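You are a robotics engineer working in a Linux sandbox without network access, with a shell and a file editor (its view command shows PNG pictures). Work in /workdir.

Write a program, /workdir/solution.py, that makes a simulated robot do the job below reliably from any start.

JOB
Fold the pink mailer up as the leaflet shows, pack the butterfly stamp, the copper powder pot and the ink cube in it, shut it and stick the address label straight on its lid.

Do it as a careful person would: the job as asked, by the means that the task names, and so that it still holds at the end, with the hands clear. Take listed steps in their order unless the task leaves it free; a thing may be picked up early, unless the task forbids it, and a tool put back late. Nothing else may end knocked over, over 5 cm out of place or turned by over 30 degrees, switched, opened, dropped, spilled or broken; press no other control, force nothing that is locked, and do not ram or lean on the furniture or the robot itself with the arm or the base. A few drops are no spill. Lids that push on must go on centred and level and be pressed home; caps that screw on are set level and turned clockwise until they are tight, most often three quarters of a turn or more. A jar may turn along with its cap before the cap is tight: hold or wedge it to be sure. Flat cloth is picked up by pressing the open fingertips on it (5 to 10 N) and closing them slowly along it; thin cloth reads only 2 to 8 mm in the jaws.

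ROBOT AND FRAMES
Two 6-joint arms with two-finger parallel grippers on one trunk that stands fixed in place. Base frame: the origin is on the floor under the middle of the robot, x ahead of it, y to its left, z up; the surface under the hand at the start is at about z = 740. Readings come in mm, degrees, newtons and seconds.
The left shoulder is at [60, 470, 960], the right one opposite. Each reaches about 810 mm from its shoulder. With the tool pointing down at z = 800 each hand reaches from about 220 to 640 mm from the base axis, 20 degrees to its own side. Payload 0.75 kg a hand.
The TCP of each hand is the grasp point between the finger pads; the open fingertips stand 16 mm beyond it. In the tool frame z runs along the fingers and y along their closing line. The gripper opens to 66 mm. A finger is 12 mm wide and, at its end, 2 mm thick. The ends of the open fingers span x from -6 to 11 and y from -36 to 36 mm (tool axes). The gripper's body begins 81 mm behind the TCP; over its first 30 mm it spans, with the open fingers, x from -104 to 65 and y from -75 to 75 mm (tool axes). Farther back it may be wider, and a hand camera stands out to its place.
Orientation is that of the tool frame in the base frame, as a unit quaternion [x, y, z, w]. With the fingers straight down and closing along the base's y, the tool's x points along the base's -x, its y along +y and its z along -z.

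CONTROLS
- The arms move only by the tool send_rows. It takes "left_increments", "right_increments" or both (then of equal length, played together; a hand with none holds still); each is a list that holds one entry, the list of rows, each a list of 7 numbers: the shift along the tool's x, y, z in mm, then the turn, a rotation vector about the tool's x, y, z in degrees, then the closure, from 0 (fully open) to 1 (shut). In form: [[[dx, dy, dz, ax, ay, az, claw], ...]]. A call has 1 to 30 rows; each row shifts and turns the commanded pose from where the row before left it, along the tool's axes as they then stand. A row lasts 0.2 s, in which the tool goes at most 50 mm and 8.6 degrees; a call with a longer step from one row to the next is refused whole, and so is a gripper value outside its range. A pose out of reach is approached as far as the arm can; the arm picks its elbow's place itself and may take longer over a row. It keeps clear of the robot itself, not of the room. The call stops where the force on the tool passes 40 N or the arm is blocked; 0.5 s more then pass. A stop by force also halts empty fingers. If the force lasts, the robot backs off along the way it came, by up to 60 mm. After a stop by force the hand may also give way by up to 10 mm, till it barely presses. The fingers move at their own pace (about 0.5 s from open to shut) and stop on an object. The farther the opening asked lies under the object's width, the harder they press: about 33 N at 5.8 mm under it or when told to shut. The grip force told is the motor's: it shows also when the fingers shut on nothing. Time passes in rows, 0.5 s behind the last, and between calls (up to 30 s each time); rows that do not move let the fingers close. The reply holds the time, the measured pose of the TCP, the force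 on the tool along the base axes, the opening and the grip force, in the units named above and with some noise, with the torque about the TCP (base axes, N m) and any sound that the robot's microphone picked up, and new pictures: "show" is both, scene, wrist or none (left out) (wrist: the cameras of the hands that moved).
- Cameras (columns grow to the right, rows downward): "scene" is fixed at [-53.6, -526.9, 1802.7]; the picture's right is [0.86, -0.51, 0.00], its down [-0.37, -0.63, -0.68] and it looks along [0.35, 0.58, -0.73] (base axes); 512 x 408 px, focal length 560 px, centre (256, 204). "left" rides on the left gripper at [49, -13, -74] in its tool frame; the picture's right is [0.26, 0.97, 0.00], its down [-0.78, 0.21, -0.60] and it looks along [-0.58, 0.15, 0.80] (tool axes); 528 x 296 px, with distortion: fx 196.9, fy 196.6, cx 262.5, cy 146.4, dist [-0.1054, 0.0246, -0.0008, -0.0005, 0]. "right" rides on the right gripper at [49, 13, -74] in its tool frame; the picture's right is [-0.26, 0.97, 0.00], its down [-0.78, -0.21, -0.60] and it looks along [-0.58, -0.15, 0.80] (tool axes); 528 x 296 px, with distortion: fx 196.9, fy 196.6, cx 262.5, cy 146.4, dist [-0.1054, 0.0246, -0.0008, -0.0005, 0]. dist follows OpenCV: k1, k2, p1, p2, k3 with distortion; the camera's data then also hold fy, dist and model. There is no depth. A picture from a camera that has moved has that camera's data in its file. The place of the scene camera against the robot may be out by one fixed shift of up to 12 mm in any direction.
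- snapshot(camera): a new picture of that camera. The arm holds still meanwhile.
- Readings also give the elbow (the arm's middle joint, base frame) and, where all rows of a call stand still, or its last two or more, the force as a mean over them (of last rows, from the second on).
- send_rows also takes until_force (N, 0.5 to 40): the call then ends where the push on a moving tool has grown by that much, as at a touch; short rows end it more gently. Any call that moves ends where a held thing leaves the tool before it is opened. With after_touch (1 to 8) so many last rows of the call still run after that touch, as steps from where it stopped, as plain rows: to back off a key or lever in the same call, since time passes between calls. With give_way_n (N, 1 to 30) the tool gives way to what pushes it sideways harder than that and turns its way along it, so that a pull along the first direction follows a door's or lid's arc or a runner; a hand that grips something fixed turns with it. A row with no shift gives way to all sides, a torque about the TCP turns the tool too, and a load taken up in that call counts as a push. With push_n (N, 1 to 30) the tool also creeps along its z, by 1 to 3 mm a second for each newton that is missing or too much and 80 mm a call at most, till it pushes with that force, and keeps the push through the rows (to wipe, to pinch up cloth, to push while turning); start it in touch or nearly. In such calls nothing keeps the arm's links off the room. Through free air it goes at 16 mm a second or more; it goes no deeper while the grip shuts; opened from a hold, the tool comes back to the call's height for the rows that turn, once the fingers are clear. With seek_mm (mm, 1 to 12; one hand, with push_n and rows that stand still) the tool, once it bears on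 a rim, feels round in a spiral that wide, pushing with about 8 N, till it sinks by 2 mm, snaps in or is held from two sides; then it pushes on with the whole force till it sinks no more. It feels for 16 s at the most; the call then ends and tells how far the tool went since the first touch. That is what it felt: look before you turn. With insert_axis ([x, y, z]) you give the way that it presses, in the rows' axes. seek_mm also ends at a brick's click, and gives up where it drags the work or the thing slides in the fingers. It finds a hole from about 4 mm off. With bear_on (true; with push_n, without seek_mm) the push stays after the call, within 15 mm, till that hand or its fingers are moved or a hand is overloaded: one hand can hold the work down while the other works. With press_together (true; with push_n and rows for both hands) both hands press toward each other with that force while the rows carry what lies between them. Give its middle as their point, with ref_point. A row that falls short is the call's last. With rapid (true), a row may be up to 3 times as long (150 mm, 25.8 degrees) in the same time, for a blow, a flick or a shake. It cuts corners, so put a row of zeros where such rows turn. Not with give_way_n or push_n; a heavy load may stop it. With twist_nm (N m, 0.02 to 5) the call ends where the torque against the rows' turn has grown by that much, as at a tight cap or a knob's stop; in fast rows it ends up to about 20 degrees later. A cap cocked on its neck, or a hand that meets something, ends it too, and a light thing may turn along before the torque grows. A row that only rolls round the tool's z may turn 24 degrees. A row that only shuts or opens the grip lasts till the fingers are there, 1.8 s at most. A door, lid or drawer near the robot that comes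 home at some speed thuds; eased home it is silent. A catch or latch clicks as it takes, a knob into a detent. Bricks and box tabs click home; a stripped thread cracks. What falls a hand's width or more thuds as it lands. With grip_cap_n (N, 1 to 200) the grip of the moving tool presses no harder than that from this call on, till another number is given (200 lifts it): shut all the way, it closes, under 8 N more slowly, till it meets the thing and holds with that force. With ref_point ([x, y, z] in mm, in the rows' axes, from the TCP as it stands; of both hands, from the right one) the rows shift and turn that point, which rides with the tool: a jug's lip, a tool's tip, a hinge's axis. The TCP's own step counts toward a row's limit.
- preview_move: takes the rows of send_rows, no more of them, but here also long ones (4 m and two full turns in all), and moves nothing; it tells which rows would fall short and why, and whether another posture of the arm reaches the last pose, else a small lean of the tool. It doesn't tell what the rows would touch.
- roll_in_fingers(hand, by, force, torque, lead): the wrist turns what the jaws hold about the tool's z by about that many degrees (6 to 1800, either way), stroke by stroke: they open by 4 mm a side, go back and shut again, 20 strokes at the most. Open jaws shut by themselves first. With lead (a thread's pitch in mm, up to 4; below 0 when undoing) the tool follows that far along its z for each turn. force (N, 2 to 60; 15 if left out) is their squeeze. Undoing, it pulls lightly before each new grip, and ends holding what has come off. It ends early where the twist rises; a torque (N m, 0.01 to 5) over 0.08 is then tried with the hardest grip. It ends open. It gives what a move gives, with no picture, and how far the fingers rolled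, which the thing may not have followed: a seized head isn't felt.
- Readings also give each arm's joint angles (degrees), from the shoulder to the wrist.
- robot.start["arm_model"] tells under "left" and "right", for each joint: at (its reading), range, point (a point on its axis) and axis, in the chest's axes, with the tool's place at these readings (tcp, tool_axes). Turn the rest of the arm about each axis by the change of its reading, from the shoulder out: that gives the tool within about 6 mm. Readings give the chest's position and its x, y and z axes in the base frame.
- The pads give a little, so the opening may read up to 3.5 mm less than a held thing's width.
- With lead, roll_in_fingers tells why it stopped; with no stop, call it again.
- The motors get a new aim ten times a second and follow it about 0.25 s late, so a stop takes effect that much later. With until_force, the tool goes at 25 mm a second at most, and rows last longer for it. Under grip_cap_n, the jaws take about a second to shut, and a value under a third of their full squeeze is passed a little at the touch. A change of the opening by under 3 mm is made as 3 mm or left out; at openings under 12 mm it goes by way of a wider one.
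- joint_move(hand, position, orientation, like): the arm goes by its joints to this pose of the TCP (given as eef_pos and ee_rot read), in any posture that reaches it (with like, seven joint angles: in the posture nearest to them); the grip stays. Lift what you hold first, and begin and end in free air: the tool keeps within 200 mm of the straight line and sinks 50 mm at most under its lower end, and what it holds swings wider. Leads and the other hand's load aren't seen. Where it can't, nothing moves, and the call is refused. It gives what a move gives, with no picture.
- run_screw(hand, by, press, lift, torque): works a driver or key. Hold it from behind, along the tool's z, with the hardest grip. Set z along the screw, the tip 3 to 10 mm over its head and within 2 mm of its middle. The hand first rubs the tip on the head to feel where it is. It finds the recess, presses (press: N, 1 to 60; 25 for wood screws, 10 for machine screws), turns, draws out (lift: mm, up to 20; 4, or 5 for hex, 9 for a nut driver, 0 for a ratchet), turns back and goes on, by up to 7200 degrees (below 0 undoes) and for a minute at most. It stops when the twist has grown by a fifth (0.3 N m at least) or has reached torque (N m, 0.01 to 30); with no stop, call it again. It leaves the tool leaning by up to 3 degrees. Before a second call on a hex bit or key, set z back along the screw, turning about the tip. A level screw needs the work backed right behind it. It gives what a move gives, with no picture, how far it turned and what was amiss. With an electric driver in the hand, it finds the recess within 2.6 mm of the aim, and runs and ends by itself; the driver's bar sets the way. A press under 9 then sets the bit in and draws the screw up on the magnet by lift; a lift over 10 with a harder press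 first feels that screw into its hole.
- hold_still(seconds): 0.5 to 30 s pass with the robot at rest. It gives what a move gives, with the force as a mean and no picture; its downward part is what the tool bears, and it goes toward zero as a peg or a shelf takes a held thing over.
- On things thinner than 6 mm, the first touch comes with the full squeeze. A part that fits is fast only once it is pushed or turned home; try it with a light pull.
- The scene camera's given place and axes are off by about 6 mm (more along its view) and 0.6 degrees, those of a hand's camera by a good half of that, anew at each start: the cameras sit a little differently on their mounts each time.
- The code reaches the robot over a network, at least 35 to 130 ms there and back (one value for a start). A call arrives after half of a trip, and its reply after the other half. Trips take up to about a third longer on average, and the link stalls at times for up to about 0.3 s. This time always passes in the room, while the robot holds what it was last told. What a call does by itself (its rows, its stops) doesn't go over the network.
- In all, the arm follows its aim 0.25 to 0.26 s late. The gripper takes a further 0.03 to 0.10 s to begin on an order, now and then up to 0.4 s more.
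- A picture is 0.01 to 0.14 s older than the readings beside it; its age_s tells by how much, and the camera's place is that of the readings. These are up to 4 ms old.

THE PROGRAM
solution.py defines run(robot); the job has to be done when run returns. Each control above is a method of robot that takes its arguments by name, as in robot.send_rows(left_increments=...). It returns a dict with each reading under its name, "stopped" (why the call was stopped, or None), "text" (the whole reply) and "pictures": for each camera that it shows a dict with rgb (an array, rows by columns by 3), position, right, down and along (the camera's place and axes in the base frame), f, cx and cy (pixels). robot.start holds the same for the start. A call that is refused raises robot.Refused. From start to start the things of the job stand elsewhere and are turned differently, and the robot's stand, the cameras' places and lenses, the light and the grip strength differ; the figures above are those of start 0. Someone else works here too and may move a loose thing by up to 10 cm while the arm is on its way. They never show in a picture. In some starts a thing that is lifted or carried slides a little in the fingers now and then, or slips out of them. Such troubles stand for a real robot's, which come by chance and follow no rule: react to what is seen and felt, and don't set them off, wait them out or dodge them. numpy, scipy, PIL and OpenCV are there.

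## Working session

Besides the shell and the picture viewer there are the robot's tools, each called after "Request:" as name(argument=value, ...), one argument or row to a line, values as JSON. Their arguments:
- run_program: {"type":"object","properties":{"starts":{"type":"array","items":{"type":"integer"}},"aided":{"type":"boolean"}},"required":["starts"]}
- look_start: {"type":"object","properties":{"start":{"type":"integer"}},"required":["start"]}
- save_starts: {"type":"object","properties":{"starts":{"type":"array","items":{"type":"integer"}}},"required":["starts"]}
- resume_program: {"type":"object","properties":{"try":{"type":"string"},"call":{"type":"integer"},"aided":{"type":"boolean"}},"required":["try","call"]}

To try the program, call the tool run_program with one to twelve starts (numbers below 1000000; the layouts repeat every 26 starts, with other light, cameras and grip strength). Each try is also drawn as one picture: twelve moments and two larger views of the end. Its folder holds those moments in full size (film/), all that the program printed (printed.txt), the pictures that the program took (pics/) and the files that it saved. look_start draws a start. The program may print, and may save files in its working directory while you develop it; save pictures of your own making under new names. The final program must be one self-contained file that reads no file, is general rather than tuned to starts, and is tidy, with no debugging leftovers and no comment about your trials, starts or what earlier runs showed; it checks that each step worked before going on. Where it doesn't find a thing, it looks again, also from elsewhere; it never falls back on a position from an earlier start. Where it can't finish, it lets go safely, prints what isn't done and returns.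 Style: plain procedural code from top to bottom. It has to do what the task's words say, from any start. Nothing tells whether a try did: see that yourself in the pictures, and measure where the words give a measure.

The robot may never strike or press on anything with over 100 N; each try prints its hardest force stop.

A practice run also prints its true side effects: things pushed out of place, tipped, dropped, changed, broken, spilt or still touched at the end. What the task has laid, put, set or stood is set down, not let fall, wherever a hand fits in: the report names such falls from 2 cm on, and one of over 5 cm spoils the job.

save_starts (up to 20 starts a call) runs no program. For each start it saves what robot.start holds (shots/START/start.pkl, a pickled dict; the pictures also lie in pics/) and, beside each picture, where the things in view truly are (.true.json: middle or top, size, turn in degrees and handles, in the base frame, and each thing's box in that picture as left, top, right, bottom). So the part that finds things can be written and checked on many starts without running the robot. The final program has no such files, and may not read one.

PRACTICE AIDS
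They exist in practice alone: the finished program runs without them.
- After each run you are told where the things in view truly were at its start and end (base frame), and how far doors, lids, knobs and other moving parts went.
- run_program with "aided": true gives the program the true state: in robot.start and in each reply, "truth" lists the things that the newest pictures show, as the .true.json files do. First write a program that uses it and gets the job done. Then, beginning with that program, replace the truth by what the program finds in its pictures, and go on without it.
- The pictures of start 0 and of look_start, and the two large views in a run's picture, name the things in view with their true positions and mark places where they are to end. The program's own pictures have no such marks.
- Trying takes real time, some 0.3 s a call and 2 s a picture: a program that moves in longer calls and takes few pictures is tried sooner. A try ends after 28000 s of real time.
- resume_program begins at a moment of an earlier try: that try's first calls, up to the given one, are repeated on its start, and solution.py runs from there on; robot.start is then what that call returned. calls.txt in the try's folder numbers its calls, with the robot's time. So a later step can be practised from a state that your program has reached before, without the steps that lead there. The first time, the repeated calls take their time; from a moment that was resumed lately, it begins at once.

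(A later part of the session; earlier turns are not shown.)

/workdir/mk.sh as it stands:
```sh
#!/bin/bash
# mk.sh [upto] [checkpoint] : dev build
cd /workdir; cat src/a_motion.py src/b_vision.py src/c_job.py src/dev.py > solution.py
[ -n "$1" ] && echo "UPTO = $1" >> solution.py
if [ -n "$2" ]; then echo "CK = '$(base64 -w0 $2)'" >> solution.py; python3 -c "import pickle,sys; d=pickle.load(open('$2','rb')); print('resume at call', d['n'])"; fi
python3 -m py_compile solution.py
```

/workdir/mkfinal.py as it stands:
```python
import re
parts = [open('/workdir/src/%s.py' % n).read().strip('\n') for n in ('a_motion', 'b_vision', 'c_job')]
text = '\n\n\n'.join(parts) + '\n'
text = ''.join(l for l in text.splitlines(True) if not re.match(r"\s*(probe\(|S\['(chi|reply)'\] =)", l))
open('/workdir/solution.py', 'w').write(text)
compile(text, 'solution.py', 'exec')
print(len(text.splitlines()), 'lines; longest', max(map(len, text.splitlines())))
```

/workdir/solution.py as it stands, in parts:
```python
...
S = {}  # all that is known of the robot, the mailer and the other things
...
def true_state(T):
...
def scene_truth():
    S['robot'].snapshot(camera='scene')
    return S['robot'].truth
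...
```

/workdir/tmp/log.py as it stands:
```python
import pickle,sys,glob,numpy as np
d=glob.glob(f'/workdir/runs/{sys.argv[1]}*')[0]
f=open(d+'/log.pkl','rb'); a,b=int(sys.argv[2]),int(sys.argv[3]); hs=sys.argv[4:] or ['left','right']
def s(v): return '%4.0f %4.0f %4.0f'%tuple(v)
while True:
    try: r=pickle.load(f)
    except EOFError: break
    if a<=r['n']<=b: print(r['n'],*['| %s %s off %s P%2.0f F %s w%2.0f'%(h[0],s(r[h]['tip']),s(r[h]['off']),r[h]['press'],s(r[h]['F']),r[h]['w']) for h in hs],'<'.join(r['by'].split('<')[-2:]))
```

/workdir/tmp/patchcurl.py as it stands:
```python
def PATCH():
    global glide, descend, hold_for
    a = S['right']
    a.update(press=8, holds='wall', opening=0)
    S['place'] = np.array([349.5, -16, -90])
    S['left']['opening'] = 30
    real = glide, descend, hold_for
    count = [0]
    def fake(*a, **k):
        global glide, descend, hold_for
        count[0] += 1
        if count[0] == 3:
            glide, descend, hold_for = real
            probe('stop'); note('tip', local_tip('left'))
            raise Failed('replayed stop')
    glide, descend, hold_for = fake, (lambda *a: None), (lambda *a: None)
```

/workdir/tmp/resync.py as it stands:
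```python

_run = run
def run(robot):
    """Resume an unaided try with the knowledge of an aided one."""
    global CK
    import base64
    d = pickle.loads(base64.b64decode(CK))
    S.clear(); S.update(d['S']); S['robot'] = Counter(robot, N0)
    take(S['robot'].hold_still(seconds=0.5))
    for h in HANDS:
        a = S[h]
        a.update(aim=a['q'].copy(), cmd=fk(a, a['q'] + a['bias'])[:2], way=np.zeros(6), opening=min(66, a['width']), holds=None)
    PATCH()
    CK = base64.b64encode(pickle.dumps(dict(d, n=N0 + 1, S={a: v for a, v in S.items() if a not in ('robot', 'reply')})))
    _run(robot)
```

```bash
cd /workdir && cut -c1-180 runs/110_start1066/notes.txt; ./mk.sh 18 runs/107_start1066/ck_16.pkl && cat tmp/resync.py tmp/patchcurl.py >> solution.py && echo "N0 = 407" >> solution.py && python3 - <<'EOF'
s=open('/workdir/solution.py').read()
s=s.replace("    S['place'] = np.array([349.5, -16, -90])\n","    S['place'] = true_state(scene_truth())[0]\n")
open('/workdir/solution.py','w').write(s)
EOF
python3 -m py_compile solution.py
```

```text
 379 == 17 roll the left side over
 380   probe over    [-0. -0. -1.] Lin=57 Lout=89 Rfe=90 Lfe=89 Rin=86 Rout=90 Rtop=94 Ltop=98 Rbe=90 F=90 B=88 | l off [0. 0. 0.] w30.2 r off [0. 0. 0.] w8.4 
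 381   probe backed  [-0. -0. -1.] Lin=57 Lout=89 Rfe=90 Lfe=89 Rin=86 Rout=90 Rtop=94 Ltop=98 Rbe=90 F=90 B=88 | l off [0. 0. 0.] w30.2 r off [0. 0. 0.] w8.4 
 382   probe stop    [-0. -0. -1.] Lin=57 Lout=89 Rfe=90 Lfe=89 Rin=86 Rout=90 Rtop=94 Ltop=98 Rbe=90 F=90 B=88 | l off [0. 0. 0.] w30.2 r off [0. 0. 0.] w8.4 
 382 tip [-74.8  -3.7  17.7]
 384   probe curl    [-0. -0. -1.] Lin=57 Rfe=90 Lout=89 Lfe=89 Rin=86 Rout=90 Rtop=94 Ltop=98 Rbe=90 F=90 B=88 | l off [ 1. -0.  0.] w30.2 r off [-0.  0.  0.] w8.4 
 387   probe pinch   [-2. -0.  0.] Lin=106 Lout=90 Rfe=90 Lfe=90 Rin=86 Rout=90 Rtop=94 Ltop=75 Rbe=90 F=89 B=88 | l off [-3.  1. -1.] w8.4 r off [ 0.  0. -0.] w8.4 
 394   probe free    [-1. -1.  0.] Rfe=89 Rout=90 Rin=86 Rtop=95 Ltop=80 Rbe=89 Lin=99 Lout=90 Lfe=89 B=88 | l off [-1.  1. -1.] w32.8 r off [ 1. -0.  0.] w8.4 
 396 TEXT ['heard: click']
 402 [349. -17. -90.] Rfe=89 Rout=90 Rin=86 Rtop=95 F=90 B=89 Lin=88 Ltop=91 | moved [-0. -1. -0.] err [ 1.   0.  -0.3] Lout~87  | roll_side:1860
 402 == 18 latch the left side
resume at call 393
```

Request:
resume_program(
  try="106_start1066",
  call=407,
  aided=true,
)

```text
start 1066: the program ran to its end; ended at 979 s after 45 calls; force stops 3, the hardest at 40 N; side effects: kit box right side is still touched; kit box right inner is still touched; picture: runs/111_start1066/film.png
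truly, at the start (base frame, mm): pink mailer middle [328.0, 163.0, 741.0], turned -86.0 degrees; butterfly stamp middle [546.0, 392.0, 752.0], turned 32.0 degrees; pink mailer inside top [332.0, 163.0, 743.0], turned -86.0 degrees; copper powder pot middle [277.0, 418.0, 758.0], turned -10.0 degrees; ink cube middle [353.0, 412.0, 750.0], turned 131.0 degrees; address label middle [466.0, -140.0, 815.0], turned -53.0 degrees; pink mailer right front ear middle [259.0, 51.0, 741.0], turned to -0.0 degrees (shut 90.0, open 0.0); pink mailer right wall top middle [338.0, 18.0, 741.0], turned to -0.0 degrees (shut 90.0, open 0.0); pink mailer right outer wall middle [336.0, 48.0, 741.0], turned to -0.0 degrees (shut 90.0, open 0.0); pink mailer right inner wall middle [340.0, -11.0, 741.0], turned to -0.0 degrees (shut 90.0, open 0.0); pink mailer right back ear middle [412.0, 61.0, 741.0], turned to 0.0 degrees (shut 90.0, open 0.0); pink mailer front wall middle [251.0, 157.0, 741.0], turned to 0.0 degrees (shut 90.0, open 0.0); pink mailer left inner wall middle [316.0, 336.0, 741.0], turned to -0.0 degrees (shut 90.0, open 0.0); pink mailer back wall middle [406.0, 168.0, 741.0], turned to -0.0 degrees (shut 90.0, open 0.0); pink mailer left wall top middle [318.0, 307.0, 741.0], turned to -0.0 degrees (shut 90.0, open 0.0); pink mailer right lid wing middle [490.0, 78.0, 741.0], turned to 0.0 degrees (shut 90.0, open 0.0)
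truly, at the end (base frame, mm): pink mailer middle [349.0, -22.0, 741.0], turned -90.0 degrees; butterfly stamp middle [546.0, 392.0, 752.0], turned 32.0 degrees; pink mailer inside top [353.0, -22.0, 743.0], turned -90.0 degrees; copper powder pot middle [277.0, 418.0, 758.0], turned -10.0 degrees; ink cube middle [353.0, 412.0, 750.0], turned 131.0 degrees; address label middle [466.0, -140.0, 815.0], turned -53.0 degrees; pink mailer right front ear middle [320.0, -107.0, 767.0], turned to 89.5 degrees (shut 90.0, open 0.0); pink mailer right inner wall middle [349.0, -104.0, 768.0], turned to 86.1 degrees (shut 90.0, open 0.0); pink mailer right outer wall middle [349.0, -110.0, 768.0], turned to 89.9 degrees (shut 90.0, open 0.0); pink mailer right wall top middle [349.0, -107.0, 794.0], turned to 94.5 degrees (shut 90.0, open 0.0); pink mailer front wall middle [298.0, -22.0, 768.0], turned to 90.0 degrees (shut 90.0, open 0.0); pink mailer right lid wing middle [402.0, -118.0, 845.0], turned to 0.0 degrees (shut 90.0, open 0.0); pink mailer back wall middle [401.0, -22.0, 768.0], turned to 89.4 degrees (shut 90.0, open 0.0); pink mailer lid middle [402.0, -22.0, 844.0], turned to -0.2 degrees (shut 90.0, open 0.0); pink mailer left inner wall middle [349.0, 59.0, 768.0], turned to 85.5 degrees (shut 90.0, open 0.0); label feeder middle [496.0, -117.0, 777.0], turned -53.0 degrees
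truly, parts that move: pink mailer right front ear turns from 90 (shut) to 0 (open) degrees: -0 at the start, -0 to 89.6 on the way, 89.5 at the end; pink mailer right wall top turns from 90 (shut) to 0 (open) degrees: -0 at the start, -0 to 94.5 on the way, 94.5 at the end; pink mailer right outer wall turns from 90 (shut) to 0 (open) degrees: -0 at the start, -0 to 90.2 on the way, 89.9 at the end; pink mailer right inner wall turns from 90 (shut) to 0 (open) degrees: -0 at the start, -0 to 86.4 on the way, 86.1 at the end; pink mailer right back ear turns from 90 (shut) to 0 (open) degrees: 0 at the start, 0 to 89.6 on the way, 89.5 at the end; pink mailer front wall turns from 90 (shut) to 0 (open) degrees: 0 at the start, 0 to 90.4 on the way, 90 at the end; pink mailer left inner wall turns from 90 (shut) to 0 (open) degrees: -0 at the start, -0 to 106.8 on the way, 85.5 at the end; pink mailer back wall turns from 90 (shut) to 0 (open) degrees: -0 at the start, -0 to 89.4 on the way, 89.4 at the end
Trouble while trying to roll the left side over: replayed stop
step 17 (roll the left side over) took 2 tries
ended after step 18, call 451, 109 s real
```

```bash
cd /workdir && cut -c1-180 runs/111_start1066/notes.txt; python3 tmp/log.py 111_start1066 408 440 left
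```

```text
 408 == 17 roll the left side over
 409   probe over    [0. 0. 0.] Rfe=90 Ltop=67 Rin=86 Rout=90 Lin=22 Rtop=94 Lout=91 Rbe=90 Lfe=103 F=89 B=88 | l off [0. 0. 0.] w36.4 r off [0. 0. 0.] w8.4 
 410   probe backed  [0. 0. 0.] Rfe=90 Ltop=67 Rin=86 Rout=90 Lin=22 Rtop=94 Lout=91 Rbe=90 Lfe=103 F=89 B=88 | l off [0. 0. 0.] w36.4 r off [0. 0. 0.] w8.4 
 411   probe stop    [0. 0. 0.] Rfe=90 Ltop=67 Rin=86 Rout=90 Lin=22 Rtop=94 Lout=91 Rbe=90 Lfe=102 F=89 B=88 | l off [0. 0. 0.] w36.4 r off [0. 0. 0.] w8.4 
 411 tip [-67.9   4.9  60.9]
 419 [353. -19. -91.] Rfe=90 Rin=86 Rout=90 Rtop=94 F=89 B=88 Lfe=88 Lin=22 | moved [ 2. -0. -0.] err [ 2.  -0.   0.3] Lout~51 Ltop~54  | 
 421 [353. -19. -91.] Rfe=90 Rin=86 Rout=90 Rtop=94 F=89 B=88 Lfe=88 | moved [ 0. -0.  0.] err [ 2.  -0.   0.3] Lout~51 Ltop~55 Lin~23  | roll_side:1825
 427   probe over    [-2.  0.  0.] Rfe=90 Rin=86 Rout=90 Rtop=94 Lin=32 Ltop=79 Lfe=88 Lout=71 F=89 | l off [-2. -3. -1.] w50.4 r off [ 0.  0. -0.] w8.4 
 429   probe backed  [-2. -1. -0.] Rfe=90 Ltop=85 Rin=86 Rout=90 Rtop=94 Lin=38 Lfe=90 Lout=90 F=89 | l off [-3. -2. -1.] w36.4 r off [ 0.  0. -0.] w8.4 
 431   probe curl    [-2. -1. -0.] Lin=55 Rfe=90 Lfe=90 Lout=90 Rin=86 Rout=90 Rtop=94 Ltop=99 F=90 B=88 | l off [ 4. -4.  7.] w29.4 r off [ 1.  0. -0.] w8.4 
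 434   probe pinch   [-2. -1.  0.] Lin=107 Lout=90 Rfe=90 Lfe=90 Rin=86 Rout=90 Rtop=94 Ltop=74 F=90 | l off [-3. -3. -0.] w8.4 r off [ 1.  0. -0.] w8.4 
 439 TEXT ['heard: click']
 441   probe free    [-4.  0.  1.] Rfe=90 Rin=86 Rout=90 Rtop=94 Ltop=80 Lin=99 Lfe=89 Lout=90 F=90 | l off [-0. -1. -1.] w32.8 r off [ 0. -1. -0.] w8.4 CLICK
 451 [351. -19. -90.] Rfe=90 Rin=86 Rout=90 Rtop=94 F=90 B=89 Lin=86 Ltop=94 | moved [-3.  0.  1.] err [ 1.  0. -0.] Lout~87  | roll_side:1860
 451 == 18 latch the left side
408 | l  -62    9   61 off   90   89 -136 P 0 F    5    1    4 w36 
412 | l  -68    5   61 off   -0    0    0 P 0 F    5    2    3 w36 
413 | l  -70    7   61 off   -2    2   -0 P 0 F    3    2    2 w31 
414 | l  -70    5   61 off   -2    0    0 P 0 F   -3    0   -0 w60 
415 | l  -76  -20   88 off   -2   -3   -6 P 0 F    7    4   -6 w60 
416 | l  -74  -21  124 off   -1   -4   -6 P 0 F   -1   -1   -7 w60 
417 | l -148  -82  201 off    1   -0    1 P 0 F   10    6   -1 w66 
422 | l -166   -9  134 off    1    4    4 P 0 F    2   -1    4 w14 descend<roll_side:1828
423 | l -165  -11   61 off    2    2    2 P 0 F    2    0    3 w14 descend<roll_side:1828
424 | l -166  -10   59 off    1    3    0 P 0 F    1   -1    2 w14 descend<roll_side:1828
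425 | l -167  -13   57 off   -1    0   -1 P 0 F    5    5   -3 w14 descend<roll_side:1828
426 | l  -83  -14   54 off   -2   -3   -1 P 0 F   -9   -3    4 w50 glide<roll_side:1831
428 | l  -70  -13   40 off   -3   -2   -1 P 0 F   -6   -2    4 w36 glide<roll_side:1839
430 | l  -72  -10   18 off    4   -4    7 P 0 F    1   -4   16 w29 glide<roll_side:1842
432 | l  -83  -12   18 off   -3   -3   -0 P 0 F  -14   -3    7 w 8 glide<roll_side:1850
433 | l  -83  -12   18 off   -3   -3   -0 P 0 F  -12   -4    8 w 8 grip<roll_side:1852
435 | l  -83  -12   18 off   -3   -3   -0 P 0 F  -12   -4    8 w 8 press_side<roll_side:1858
436 | l  -83  -12   17 off   -0   -0   -1 P10 F   10    5   18 w 9 press_side<roll_side:1858
437 | l  -83  -13   17 off   -0   -1   -1 P18 F    4    4   25 w 9 press_side<roll_side:1858
438 | l  -83  -14   17 off   -0   -2    0 P 0 F   -5    2   -1 w 9 press_side<roll_side:1858
439 | l  -82  -16   18 off    1   -3    1 P 0 F   -5   -0   -2 w32 press_side<roll_side:1858
440 | l  -84  -20   68 off   -1   -7   -8 P 0 F    1    1   -6 w33 press_side<roll_side:1858
```

```bash
cd /workdir && python3 mkfinal.py && python3 tmp/lint.py | grep -v "unused local"; cp solution.py tmp/solution_112.py; rm -rf tmp/src_112; cp -r src tmp/src_112; diff tmp/solution_105.py solution.py; wc solution.py
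```

```text
2145 lines; longest 120
undefined []
unused ['panel_edge', 'panel_masks', 'run']
dups []
keys ['carrying', 'clicked', 'creases', 'ear', 'far', 'fold', 'goals', 'heel', 'latched', 'left', 'near', 'packed', 'place', 'robot', 'seen']
[]
blank runs 0 tight defs ['rotv', 'take', 'edge_points', 'view', 'read_card', 'pink_edge', 'patch', 'at', 'needs', 'park', 'survey', 'fold_back_ear', 'place_tray', 'label_key', 'steps']
399c399
<         if not astray(h, goal[0], 30):
---
>         if not astray(h, goal[0], 30 if arm['q'][4] * arm['aim'][4] > 0 else 15):
1830c1830,1835
<     glide(h, [side_key(h, 51, 27, 7, 37), side_key(h, 57, 14, 0, 34), side_key(h, 61, 11, 0, 30)], 3)
---
>     try:
>         glide(h, [side_key(h, 51, 27, 7, 37), side_key(h, 57, 14, 0, 34), side_key(h, 61, 11, 0, 30)], 3)
>     except Failed:  # the stiff crease may stop the hand, which is no matter once the finger is well down in the tray
>         if local(where(h)[0])[2] > 28:
>             raise
>         heel(other(h), 0)
2117c2122
<                  ('roll the %s side over' % h, 4, creases, roll_side, h),
---
>                  ('roll the %s side over' % h, 5, creases, roll_side, h),
2124c2129
<                    ('take the label', 3, [], take_label),
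---
>                    ('take the label', 4, [], take_label),
 2145 13934 96269 solution.py
```

Request:
run_program(
  starts=[1053,1054,1056,1057,1058,1059],
)

```text
start 1053: the program ran to its end; ended at 1435 s after 661 calls; force stops 1, the hardest at 40 N; side effects: none; picture: runs/112_start1053/film.png
truly, at the start (base frame, mm): pink mailer middle [365.0, 93.0, 741.0], turned -110.0 degrees; butterfly stamp middle [443.0, 388.0, 752.0], turned -125.0 degrees; pink mailer inside top [368.0, 92.0, 743.0], turned -110.0 degrees; copper powder pot middle [535.0, 223.0, 758.0], turned 39.0 degrees; ink cube middle [344.0, 403.0, 750.0], turned -111.0 degrees; address label middle [472.0, -217.0, 815.0], turned -102.0 degrees; pink mailer right outer wall middle [326.0, -15.0, 741.0], turned to -0.0 degrees (shut 90.0, open 0.0); pink mailer right front ear middle [256.0, 18.0, 741.0], turned to -0.0 degrees (shut 90.0, open 0.0); pink mailer right wall top middle [316.0, -43.0, 741.0], turned to -0.0 degrees (shut 90.0, open 0.0); pink mailer right inner wall middle [306.0, -71.0, 741.0], turned to -0.0 degrees (shut 90.0, open 0.0); pink mailer left inner wall middle [423.0, 257.0, 741.0], turned to -0.0 degrees (shut 90.0, open 0.0); pink mailer right back ear middle [401.0, -34.0, 741.0], turned to 0.0 degrees (shut 90.0, open 0.0); pink mailer front wall middle [291.0, 119.0, 741.0], turned to 0.0 degrees (shut 90.0, open 0.0); pink mailer left wall top middle [413.0, 229.0, 741.0], turned to -0.0 degrees (shut 90.0, open 0.0); pink mailer left front ear middle [329.0, 220.0, 741.0], turned to -0.0 degrees (shut 90.0, open 0.0); pink mailer back wall middle [438.0, 67.0, 741.0], turned to -0.0 degrees (shut 90.0, open 0.0)
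truly, at the end (base frame, mm): address label middle [409.0, -17.0, 794.0], turned -91.0 degrees; label feeder middle [510.0, -225.0, 777.0], turned -102.0 degrees; pink mailer left wall top middle [411.0, 92.0, 794.0], turned to 94.8 degrees (shut 90.0, open 0.0); pink mailer right wall top middle [407.0, -79.0, 795.0], turned to 90.1 degrees (shut 90.0, open 0.0); pink mailer left outer wall middle [411.0, 95.0, 768.0], turned to 89.5 degrees (shut 90.0, open 0.0); pink mailer left lid wing middle [412.0, 82.0, 773.0], turned to 94.1 degrees (shut 90.0, open 0.0); pink mailer right inner wall middle [407.0, -75.0, 769.0], turned to 89.1 degrees (shut 90.0, open 0.0); pink mailer lid middle [410.0, 7.0, 792.0], turned to 91.5 degrees (shut 90.0, open 0.0); pink mailer front wall middle [357.0, 8.0, 768.0], turned to 89.3 degrees (shut 90.0, open 0.0)
truly, parts that move: pink mailer right outer wall turns from 90 (shut) to 0 (open) degrees: -0 at the start, -0.3 to 90.5 on the way, 89.5 at the end; pink mailer right front ear turns from 90 (shut) to 0 (open) degrees: -0 at the start, -69.1 to 168 on the way, 89.4 at the end; pink mailer right wall top turns from 90 (shut) to 0 (open) degrees: -0 at the start, -0 to 99 on the way, 90.1 at the end; pink mailer right inner wall turns from 90 (shut) to 0 (open) degrees: -0 at the start, -0 to 106.1 on the way, 89.1 at the end; pink mailer left inner wall turns from 90 (shut) to 0 (open) degrees: -0 at the start, -0.1 to 107.8 on the way, 84.4 at the end; pink mailer right back ear turns from 90 (shut) to 0 (open) degrees: 0 at the start, 0 to 172 on the way, 89.4 at the end; pink mailer front wall turns from 90 (shut) to 0 (open) degrees: 0 at the start, 0 to 158.7 on the way, 89.3 at the end; pink mailer left wall top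 turns from 90 (shut) to 0 (open) degrees: -0 at the start, -0 to 99.2 on the way, 94.8 at the end
Trouble while trying to pack the ink cube: the ink cube is not in the fingers

start 1054: the program ran to its end; ended at 1354 s after 624 calls; force stops 0; side effects: none; picture: runs/112_start1054/film.png
truly, at the start (base frame, mm): pink mailer middle [333.0, -14.0, 741.0], turned -76.0 degrees; butterfly stamp middle [352.0, 253.0, 752.0], turned 50.0 degrees; pink mailer inside top [337.0, -13.0, 743.0], turned -76.0 degrees; copper powder pot middle [431.0, 247.0, 758.0], turned -67.0 degrees; ink cube middle [522.0, 238.0, 750.0], turned -45.0 degrees; address label middle [514.0, -321.0, 815.0], turned -128.0 degrees; pink mailer left inner wall middle [293.0, 155.0, 741.0], turned to -0.0 degrees (shut 90.0, open 0.0); pink mailer left back ear middle [383.0, 108.0, 741.0], turned to 0.0 degrees (shut 90.0, open 0.0); pink mailer left wall top middle [299.0, 127.0, 741.0], turned to -0.0 degrees (shut 90.0, open 0.0); pink mailer left lid wing middle [462.0, 116.0, 741.0], turned to 0.0 degrees (shut 90.0, open 0.0); pink mailer left outer wall middle [306.0, 98.0, 741.0], turned to -0.0 degrees (shut 90.0, open 0.0); pink mailer front wall middle [258.0, -32.0, 741.0], turned to 0.0 degrees (shut 90.0, open 0.0); pink mailer right front ear middle [284.0, -136.0, 741.0], turned to -0.0 degrees (shut 90.0, open 0.0); pink mailer right outer wall middle [360.0, -126.0, 741.0], turned to -0.0 degrees (shut 90.0, open 0.0); pink mailer right wall top middle [367.0, -155.0, 741.0], turned to -0.0 degrees (shut 90.0, open 0.0); pink mailer left front ear middle [234.0, 72.0, 741.0], turned to -0.0 degrees (shut 90.0, open 0.0)
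truly, at the end (base frame, mm): address label middle [398.0, -29.0, 794.0], turned -88.0 degrees; label feeder middle [544.0, -345.0, 777.0], turned -128.0 degrees; pink mailer right wall top middle [404.0, -92.0, 794.0], turned to 93.3 degrees (shut 90.0, open 0.0); pink mailer right outer wall middle [404.0, -96.0, 768.0], turned to 89.5 degrees (shut 90.0, open 0.0); pink mailer left wall top middle [403.0, 78.0, 794.0], turned to 94.8 degrees (shut 90.0, open 0.0); pink mailer right inner wall middle [404.0, -89.0, 768.0], turned to 85.9 degrees (shut 90.0, open 0.0); pink mailer left outer wall middle [403.0, 81.0, 768.0], turned to 89.5 degrees (shut 90.0, open 0.0); pink mailer left lid wing middle [403.0, 69.0, 773.0], turned to 93.7 degrees (shut 90.0, open 0.0); pink mailer lid middle [404.0, -7.0, 792.0], turned to 91.5 degrees (shut 90.0, open 0.0); pink mailer front wall middle [351.0, -7.0, 768.0], turned to 89.3 degrees (shut 90.0, open 0.0)
truly, parts that move: pink mailer left inner wall turns from 90 (shut) to 0 (open) degrees: -0 at the start, -0 to 106.5 on the way, 84.4 at the end; pink mailer left back ear turns from 90 (shut) to 0 (open) degrees: 0 at the start, 0 to 172 on the way, 89.4 at the end; pink mailer left wall top turns from 90 (shut) to 0 (open) degrees: -0 at the start, -0 to 99.1 on the way, 94.8 at the end; pink mailer left lid wing turns from 90 (shut) to 0 (open) degrees: 0 at the start, 0 to 172 on the way, 93.7 at the end; pink mailer left outer wall turns from 90 (shut) to 0 (open) degrees: -0 at the start, -0 to 90.5 on the way, 89.5 at the end; pink mailer front wall turns from 90 (shut) to 0 (open) degrees: 0 at the start, 0 to 161.2 on the way, 89.3 at the end; pink mailer right front ear turns from 90 (shut) to 0 (open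) degrees: -0 at the start, -78.3 to 172 on the way, 89.4 at the end; pink mailer right outer wall turns from 90 (shut) to 0 (open) degrees: -0 at the start, -0 to 90.6 on the way, 89.5 at the end

start 1056: the program ran to its end; ended at 1410 s after 675 calls; force stops 2, the hardest at 40 N; side effects: none; picture: runs/112_start1056/film.png
truly, at the start (base frame, mm): pink mailer middle [285.0, -89.0, 741.0], turned -92.0 degrees; butterfly stamp middle [455.0, 141.0, 752.0], turned -155.0 degrees; pink mailer inside top [289.0, -89.0, 743.0], turned -92.0 degrees; copper powder pot middle [325.0, 283.0, 758.0], turned 96.0 degrees; ink cube middle [526.0, 238.0, 750.0], turned 178.0 degrees; address label middle [413.0, -360.0, 815.0], turned -123.0 degrees; pink mailer back wall middle [363.0, -92.0, 741.0], turned to -0.0 degrees (shut 90.0, open 0.0); pink mailer right back ear middle [359.0, -199.0, 741.0], turned to 0.0 degrees (shut 90.0, open 0.0); pink mailer right outer wall middle [282.0, -204.0, 741.0], turned to -0.0 degrees (shut 90.0, open 0.0); pink mailer right wall top middle [281.0, -234.0, 741.0], turned to -0.0 degrees (shut 90.0, open 0.0); pink mailer lid middle [440.0, -94.0, 741.0], turned to -0.0 degrees (shut 90.0, open 0.0); pink mailer right lid wing middle [437.0, -190.0, 741.0], turned to 0.0 degrees (shut 90.0, open 0.0); pink mailer front wall middle [208.0, -87.0, 741.0], turned to 0.0 degrees (shut 90.0, open 0.0); pink mailer right front ear middle [205.0, -194.0, 741.0], turned to -0.0 degrees (shut 90.0, open 0.0); pink mailer right inner wall middle [280.0, -263.0, 741.0], turned to 0.0 degrees (shut 90.0, open 0.0); pink mailer left back ear middle [365.0, 16.0, 741.0], turned to 0.0 degrees (shut 90.0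, open 0.0)
truly, at the end (base frame, mm): address label middle [397.0, -16.0, 794.0], turned -92.0 degrees; label feeder middle [445.0, -381.0, 777.0], turned -123.0 degrees; pink mailer left wall top middle [407.0, 89.0, 794.0], turned to 94.9 degrees (shut 90.0, open 0.0); pink mailer right wall top middle [400.0, -81.0, 795.0], turned to 85.9 degrees (shut 90.0, open 0.0); pink mailer left outer wall middle [407.0, 92.0, 768.0], turned to 89.5 degrees (shut 90.0, open 0.0); pink mailer right outer wall middle [399.0, -84.0, 768.0], turned to 89.5 degrees (shut 90.0, open 0.0); pink mailer left lid wing middle [408.0, 80.0, 773.0], turned to 93.5 degrees (shut 90.0, open 0.0); pink mailer right inner wall middle [400.0, -77.0, 769.0], turned to 93.3 degrees (shut 90.0, open 0.0); pink mailer front wall middle [352.0, 6.0, 768.0], turned to 89.2 degrees (shut 90.0, open 0.0); pink mailer lid middle [404.0, 4.0, 792.0], turned to 91.5 degrees (shut 90.0, open 0.0)
truly, parts that move: pink mailer back wall turns from 90 (shut) to 0 (open) degrees: -0 at the start, -0 to 91.3 on the way, 91.2 at the end; pink mailer right back ear turns from 90 (shut) to 0 (open) degrees: 0 at the start, 0 to 172 on the way, 89.4 at the end; pink mailer right outer wall turns from 90 (shut) to 0 (open) degrees: -0 at the start, -0 to 90.5 on the way, 89.5 at the end; pink mailer right wall top turns from 90 (shut) to 0 (open) degrees: -0 at the start, -0 to 99.1 on the way, 85.9 at the end; pink mailer lid turns from 90 (shut) to 0 (open) degrees: -0 at the start, -0.8 to 91.5 on the way, 91.5 at the end; pink mailer right lid wing turns from 90 (shut) to 0 (open) degrees: 0 at the start, 0 to 172 on the way, 99.9 at the end; pink mailer front wall turns from 90 (shut) to 0 (open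) degrees: 0 at the start, 0 to 160.3 on the way, 89.2 at the end; pink mailer right front ear turns from 90 (shut) to 0 (open) degrees: -0 at the start, -75 to 172 on the way, 89.4 at the end
Trouble while trying to fold the right back ear: stopped in row 14 (right hand): the force on the tool passed its limit at 40 N (the readings are from after the stop); the commanded pose is now the measured one

start 1057: the program ran to its end; ended at 1371 s after 649 calls; force stops 0; side effects: none; picture: runs/112_start1057/film.png
truly, at the start (base frame, mm): pink mailer middle [403.0, 100.0, 741.0], turned -71.0 degrees; butterfly stamp middle [487.0, 354.0, 752.0], turned -22.0 degrees; pink mailer inside top [407.0, 102.0, 743.0], turned -71.0 degrees; copper powder pot middle [536.0, 500.0, 758.0], turned -21.0 degrees; ink cube middle [600.0, 365.0, 750.0], turned 102.0 degrees; address label middle [403.0, -245.0, 815.0], turned -74.0 degrees; pink mailer front wall middle [330.0, 75.0, 741.0], turned to 0.0 degrees (shut 90.0, open 0.0); pink mailer right front ear middle [366.0, -26.0, 741.0], turned to -0.0 degrees (shut 90.0, open 0.0); pink mailer right outer wall middle [441.0, -8.0, 741.0], turned to -0.0 degrees (shut 90.0, open 0.0); pink mailer right wall top middle [450.0, -37.0, 741.0], turned to -0.0 degrees (shut 90.0, open 0.0); pink mailer left front ear middle [296.0, 177.0, 741.0], turned to -0.0 degrees (shut 90.0, open 0.0); pink mailer right inner wall middle [460.0, -64.0, 741.0], turned to -0.0 degrees (shut 90.0, open 0.0); pink mailer left outer wall middle [366.0, 209.0, 741.0], turned to -0.0 degrees (shut 90.0, open 0.0); pink mailer right back ear middle [511.0, 24.0, 741.0], turned to 0.0 degrees (shut 90.0, open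 0.0); pink mailer back wall middle [477.0, 126.0, 741.0], turned to -0.0 degrees (shut 90.0, open 0.0); pink mailer left wall top middle [356.0, 237.0, 741.0], turned to -0.0 degrees (shut 90.0, open 0.0)
truly, at the end (base frame, mm): address label middle [411.0, -6.0, 794.0], turned -92.0 degrees; label feeder middle [440.0, -234.0, 777.0], turned -74.0 degrees; pink mailer left wall top middle [413.0, 103.0, 794.0], turned to 94.9 degrees (shut 90.0, open 0.0); pink mailer left outer wall middle [414.0, 107.0, 768.0], turned to 89.5 degrees (shut 90.0, open 0.0); pink mailer left inner wall middle [413.0, 99.0, 768.0], turned to 84.3 degrees (shut 90.0, open 0.0); pink mailer right wall top middle [408.0, -67.0, 794.0], turned to 90.7 degrees (shut 90.0, open 0.0); pink mailer left lid wing middle [414.0, 94.0, 773.0], turned to 93.7 degrees (shut 90.0, open 0.0); pink mailer right outer wall middle [408.0, -70.0, 768.0], turned to 89.5 degrees (shut 90.0, open 0.0); pink mailer right inner wall middle [408.0, -63.0, 769.0], turned to 88.5 degrees (shut 90.0, open 0.0); pink mailer front wall middle [359.0, 20.0, 768.0], turned to 89.3 degrees (shut 90.0, open 0.0); pink mailer lid middle [411.0, 18.0, 792.0], turned to 91.5 degrees (shut 90.0, open 0.0)
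truly, parts that move: pink mailer front wall turns from 90 (shut) to 0 (open) degrees: 0 at the start, 0 to 159.6 on the way, 89.3 at the end; pink mailer right front ear turns from 90 (shut) to 0 (open) degrees: -0 at the start, -72.8 to 168.4 on the way, 89.4 at the end; pink mailer right outer wall turns from 90 (shut) to 0 (open) degrees: -0 at the start, -0.1 to 90.5 on the way, 89.5 at the end; pink mailer right wall top turns from 90 (shut) to 0 (open) degrees: -0 at the start, -0 to 99.3 on the way, 90.7 at the end; pink mailer left front ear turns from 90 (shut) to 0 (open) degrees: -0 at the start, -72.8 to 162.7 on the way, 89.4 at the end; pink mailer right inner wall turns from 90 (shut) to 0 (open) degrees: -0 at the start, -0 to 105.7 on the way, 88.5 at the end; pink mailer left outer wall turns from 90 (shut) to 0 (open) degrees: -0 at the start, -0 to 90.5 on the way, 89.5 at the end; pink mailer right back ear turns from 90 (shut) to 0 (open) degrees: 0 at the start, 0 to 172 on the way, 89.4 at the end

start 1058: the program ran to its end; ended at 1403 s after 661 calls; force stops 1, the hardest at 40 N; side effects: none; picture: runs/112_start1058/film.png
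truly, at the start (base frame, mm): pink mailer middle [341.0, 54.0, 741.0], turned -76.0 degrees; butterfly stamp middle [546.0, 306.0, 752.0], turned 96.0 degrees; pink mailer inside top [345.0, 55.0, 743.0], turned -76.0 degrees; copper powder pot middle [276.0, 349.0, 758.0], turned 39.0 degrees; ink cube middle [346.0, 440.0, 750.0], turned 133.0 degrees; address label middle [376.0, -312.0, 815.0], turned -88.0 degrees; pink mailer right front ear middle [294.0, -69.0, 741.0], turned to -0.0 degrees (shut 90.0, open 0.0); pink mailer front wall middle [266.0, 35.0, 741.0], turned to 0.0 degrees (shut 90.0, open 0.0); pink mailer right outer wall middle [370.0, -57.0, 741.0], turned to -0.0 degrees (shut 90.0, open 0.0); pink mailer right wall top middle [377.0, -86.0, 741.0], turned to -0.0 degrees (shut 90.0, open 0.0); pink mailer right inner wall middle [384.0, -114.0, 741.0], turned to -0.0 degrees (shut 90.0, open 0.0); pink mailer left lid wing middle [467.0, 186.0, 741.0], turned to 0.0 degrees (shut 90.0, open 0.0); pink mailer right back ear middle [442.0, -31.0, 741.0], turned to 0.0 degrees (shut 90.0, open 0.0); pink mailer back wall middle [417.0, 74.0, 741.0], turned to -0.0 degrees (shut 90.0, open 0.0); pink mailer left front ear middle [240.0, 139.0, 741.0], turned to -0.0 degrees (shut 90.0, open 0.0); pink mailer left back ear middle [388.0, 177.0, 741.0], turned to 0.0 degrees (shut 90.0, open 0.0)
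truly, at the end (base frame, mm): address label middle [404.0, -34.0, 794.0], turned -91.0 degrees; label feeder middle [414.0, -311.0, 777.0], turned -88.0 degrees; pink mailer right wall top middle [402.0, -94.0, 795.0], turned to 89.5 degrees (shut 90.0, open 0.0); pink mailer left wall top middle [404.0, 77.0, 794.0], turned to 94.8 degrees (shut 90.0, open 0.0); pink mailer right outer wall middle [402.0, -97.0, 768.0], turned to 89.5 degrees (shut 90.0, open 0.0); pink mailer right inner wall middle [402.0, -90.0, 769.0], turned to 89.7 degrees (shut 90.0, open 0.0); pink mailer right lid wing middle [403.0, -85.0, 773.0], turned to 93.5 degrees (shut 90.0, open 0.0); pink mailer left outer wall middle [404.0, 80.0, 768.0], turned to 89.5 degrees (shut 90.0, open 0.0); pink mailer left inner wall middle [404.0, 73.0, 768.0], turned to 84.4 degrees (shut 90.0, open 0.0); pink mailer left lid wing middle [405.0, 67.0, 773.0], turned to 93.4 degrees (shut 90.0, open 0.0); pink mailer lid middle [404.0, -9.0, 792.0], turned to 91.5 degrees (shut 90.0, open 0.0); pink mailer front wall middle [351.0, -8.0, 768.0], turned to 89.3 degrees (shut 90.0, open 0.0)
truly, parts that move: pink mailer right front ear turns from 90 (shut) to 0 (open) degrees: -0 at the start, -65.2 to 172 on the way, 89.4 at the end; pink mailer front wall turns from 90 (shut) to 0 (open) degrees: 0 at the start, 0 to 157.7 on the way, 89.3 at the end; pink mailer right outer wall turns from 90 (shut) to 0 (open) degrees: -0 at the start, -0 to 90.5 on the way, 89.5 at the end; pink mailer right wall top turns from 90 (shut) to 0 (open) degrees: -0 at the start, -0 to 99.1 on the way, 89.5 at the end; pink mailer right inner wall turns from 90 (shut) to 0 (open) degrees: -0 at the start, -0 to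 106.2 on the way, 89.7 at the end; pink mailer left lid wing turns from 90 (shut) to 0 (open) degrees: 0 at the start, 0 to 172 on the way, 93.4 at the end; pink mailer right back ear turns from 90 (shut) to 0 (open) degrees: 0 at the start, 0 to 172 on the way, 90.1 at the end; pink mailer back wall turns from 90 (shut) to 0 (open) degrees: -0 at the start, -0 to 91.3 on the way, 91.2 at the end
Trouble while trying to pack the butterfly stamp: stopped in row 6 (left hand): the force on the tool passed its limit at 40 N (the readings are from after the stop); the commanded pose is now the measured one

start 1059: the program ran to its end; ended at 1383 s after 646 calls; force stops 0; side effects: none; picture: runs/112_start1059/film.png
truly, at the start (base frame, mm): pink mailer middle [303.0, 123.0, 741.0], turned -113.0 degrees; butterfly stamp middle [346.0, 401.0, 752.0], turned 148.0 degrees; pink mailer inside top [307.0, 122.0, 743.0], turned -113.0 degrees; copper powder pot middle [551.0, 281.0, 758.0], turned -150.0 degrees; ink cube middle [292.0, 492.0, 750.0], turned 126.0 degrees; address label middle [429.0, -179.0, 815.0], turned -91.0 degrees; pink mailer right outer wall middle [259.0, 18.0, 741.0], turned to -0.0 degrees (shut 90.0, open 0.0); pink mailer right wall top middle [247.0, -10.0, 741.0], turned to -0.0 degrees (shut 90.0, open 0.0); pink mailer right back ear middle [332.0, -5.0, 741.0], turned to 0.0 degrees (shut 90.0, open 0.0); pink mailer right inner wall middle [236.0, -37.0, 741.0], turned to -0.0 degrees (shut 90.0, open 0.0); pink mailer right front ear middle [191.0, 54.0, 741.0], turned to -0.0 degrees (shut 90.0, open 0.0); pink mailer back wall middle [375.0, 93.0, 741.0], turned to -0.0 degrees (shut 90.0, open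 0.0); pink mailer right lid wing middle [409.0, -25.0, 741.0], turned to 0.0 degrees (shut 90.0, open 0.0); pink mailer front wall middle [232.0, 154.0, 741.0], turned to 0.0 degrees (shut 90.0, open 0.0); pink mailer lid middle [446.0, 63.0, 741.0], turned to -0.0 degrees (shut 90.0, open 0.0); pink mailer left back ear middle [416.0, 192.0, 741.0], turned to 0.0 degrees (shut 90.0, open 0.0)
truly, at the end (base frame, mm): address label middle [393.0, -12.0, 794.0], turned -91.0 degrees; label feeder middle [467.0, -180.0, 777.0], turned -91.0 degrees; pink mailer left wall top middle [393.0, 98.0, 794.0], turned to 94.7 degrees (shut 90.0, open 0.0); pink mailer left outer wall middle [393.0, 101.0, 768.0], turned to 89.5 degrees (shut 90.0, open 0.0); pink mailer left lid wing middle [393.0, 88.0, 773.0], turned to 94.7 degrees (shut 90.0, open 0.0); pink mailer right wall top middle [392.0, -72.0, 795.0], turned to 87.7 degrees (shut 90.0, open 0.0); pink mailer right outer wall middle [392.0, -76.0, 768.0], turned to 89.5 degrees (shut 90.0, open 0.0); pink mailer right inner wall middle [392.0, -69.0, 769.0], turned to 91.5 degrees (shut 90.0, open 0.0); pink mailer lid middle [393.0, 13.0, 792.0], turned to 91.5 degrees (shut 90.0, open 0.0); pink mailer front wall middle [341.0, 13.0, 768.0], turned to 89.3 degrees (shut 90.0, open 0.0)
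truly, parts that move: pink mailer right outer wall turns from 90 (shut) to 0 (open) degrees: -0 at the start, -0 to 90.5 on the way, 89.5 at the end; pink mailer right wall top turns from 90 (shut) to 0 (open) degrees: -0 at the start, -0 to 99.7 on the way, 87.7 at the end; pink mailer right back ear turns from 90 (shut) to 0 (open) degrees: 0 at the start, 0 to 172 on the way, 89.4 at the end; pink mailer right inner wall turns from 90 (shut) to 0 (open) degrees: -0 at the start, -0 to 105.6 on the way, 91.5 at the end; pink mailer right front ear turns from 90 (shut) to 0 (open) degrees: -0 at the start, -48.2 to 172 on the way, 89.4 at the end; pink mailer back wall turns from 90 (shut) to 0 (open) degrees: -0 at the start, -0 to 91.3 on the way, 91.2 at the end; pink mailer right lid wing turns from 90 (shut) to 0 (open) degrees: 0 at the start, 0 to 172 on the way, 93 at the end; pink mailer front wall turns from 90 (shut) to 0 (open) degrees: 0 at the start, 0 to 152.5 on the way, 89.3 at the end
```

```bash
cd /workdir && python3 tmp/ends.py 112_start1053 112_start1054 112_start1056 112_start1057 112_start1058 112_start1059; for s in 1053 1054 1056 1057 1058 1059; do echo == $s; cat runs/112_start$s/printed.txt; grep -n -i "stopped" runs/112_start$s/calls.txt | cut -c1-200; done; cat tmp/ends.py
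```

```text
== 1053
Trouble while trying to pack the ink cube: the ink cube is not in the fingers
== 1054
== 1056
Trouble while trying to fold the right back ear: stopped in row 14 (right hand): the force on the tool passed its limit at 40 N (the readings are from after the stop); the commanded pose is now the measured one
== 1057
== 1058
Trouble while trying to pack the butterfly stamp: stopped in row 6 (left hand): the force on the tool passed its limit at 40 N (the readings are from after the stop); the commanded pose is now the measured one
== 1059
import sys, glob, os
from PIL import Image, ImageDraw
runs = sys.argv[1:]
W, H = 528, 296
sheet = Image.new('RGB', (3 * W, H * len(runs)))
for r, run in enumerate(runs):
    pics = sorted(glob.glob('runs/%s/pics/*.png' % run))
    right = [p for p in pics if p.endswith('right.png')]
    left = [p for p in pics if p.endswith('left.png')]
    # a picture of the packed tray: the left camera's last picture before the wings
    chosen = [left[-9], left[-5], right[-1]]
    for c, p in enumerate(chosen):
        im = Image.open(p).convert('RGB')
        ImageDraw.Draw(im).text((4, 4), run + ' ' + os.path.basename(p), fill=(255, 255, 0))
        sheet.paste(im, (c * W, r * H))
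sheet.save('tmp/ends.png')
```

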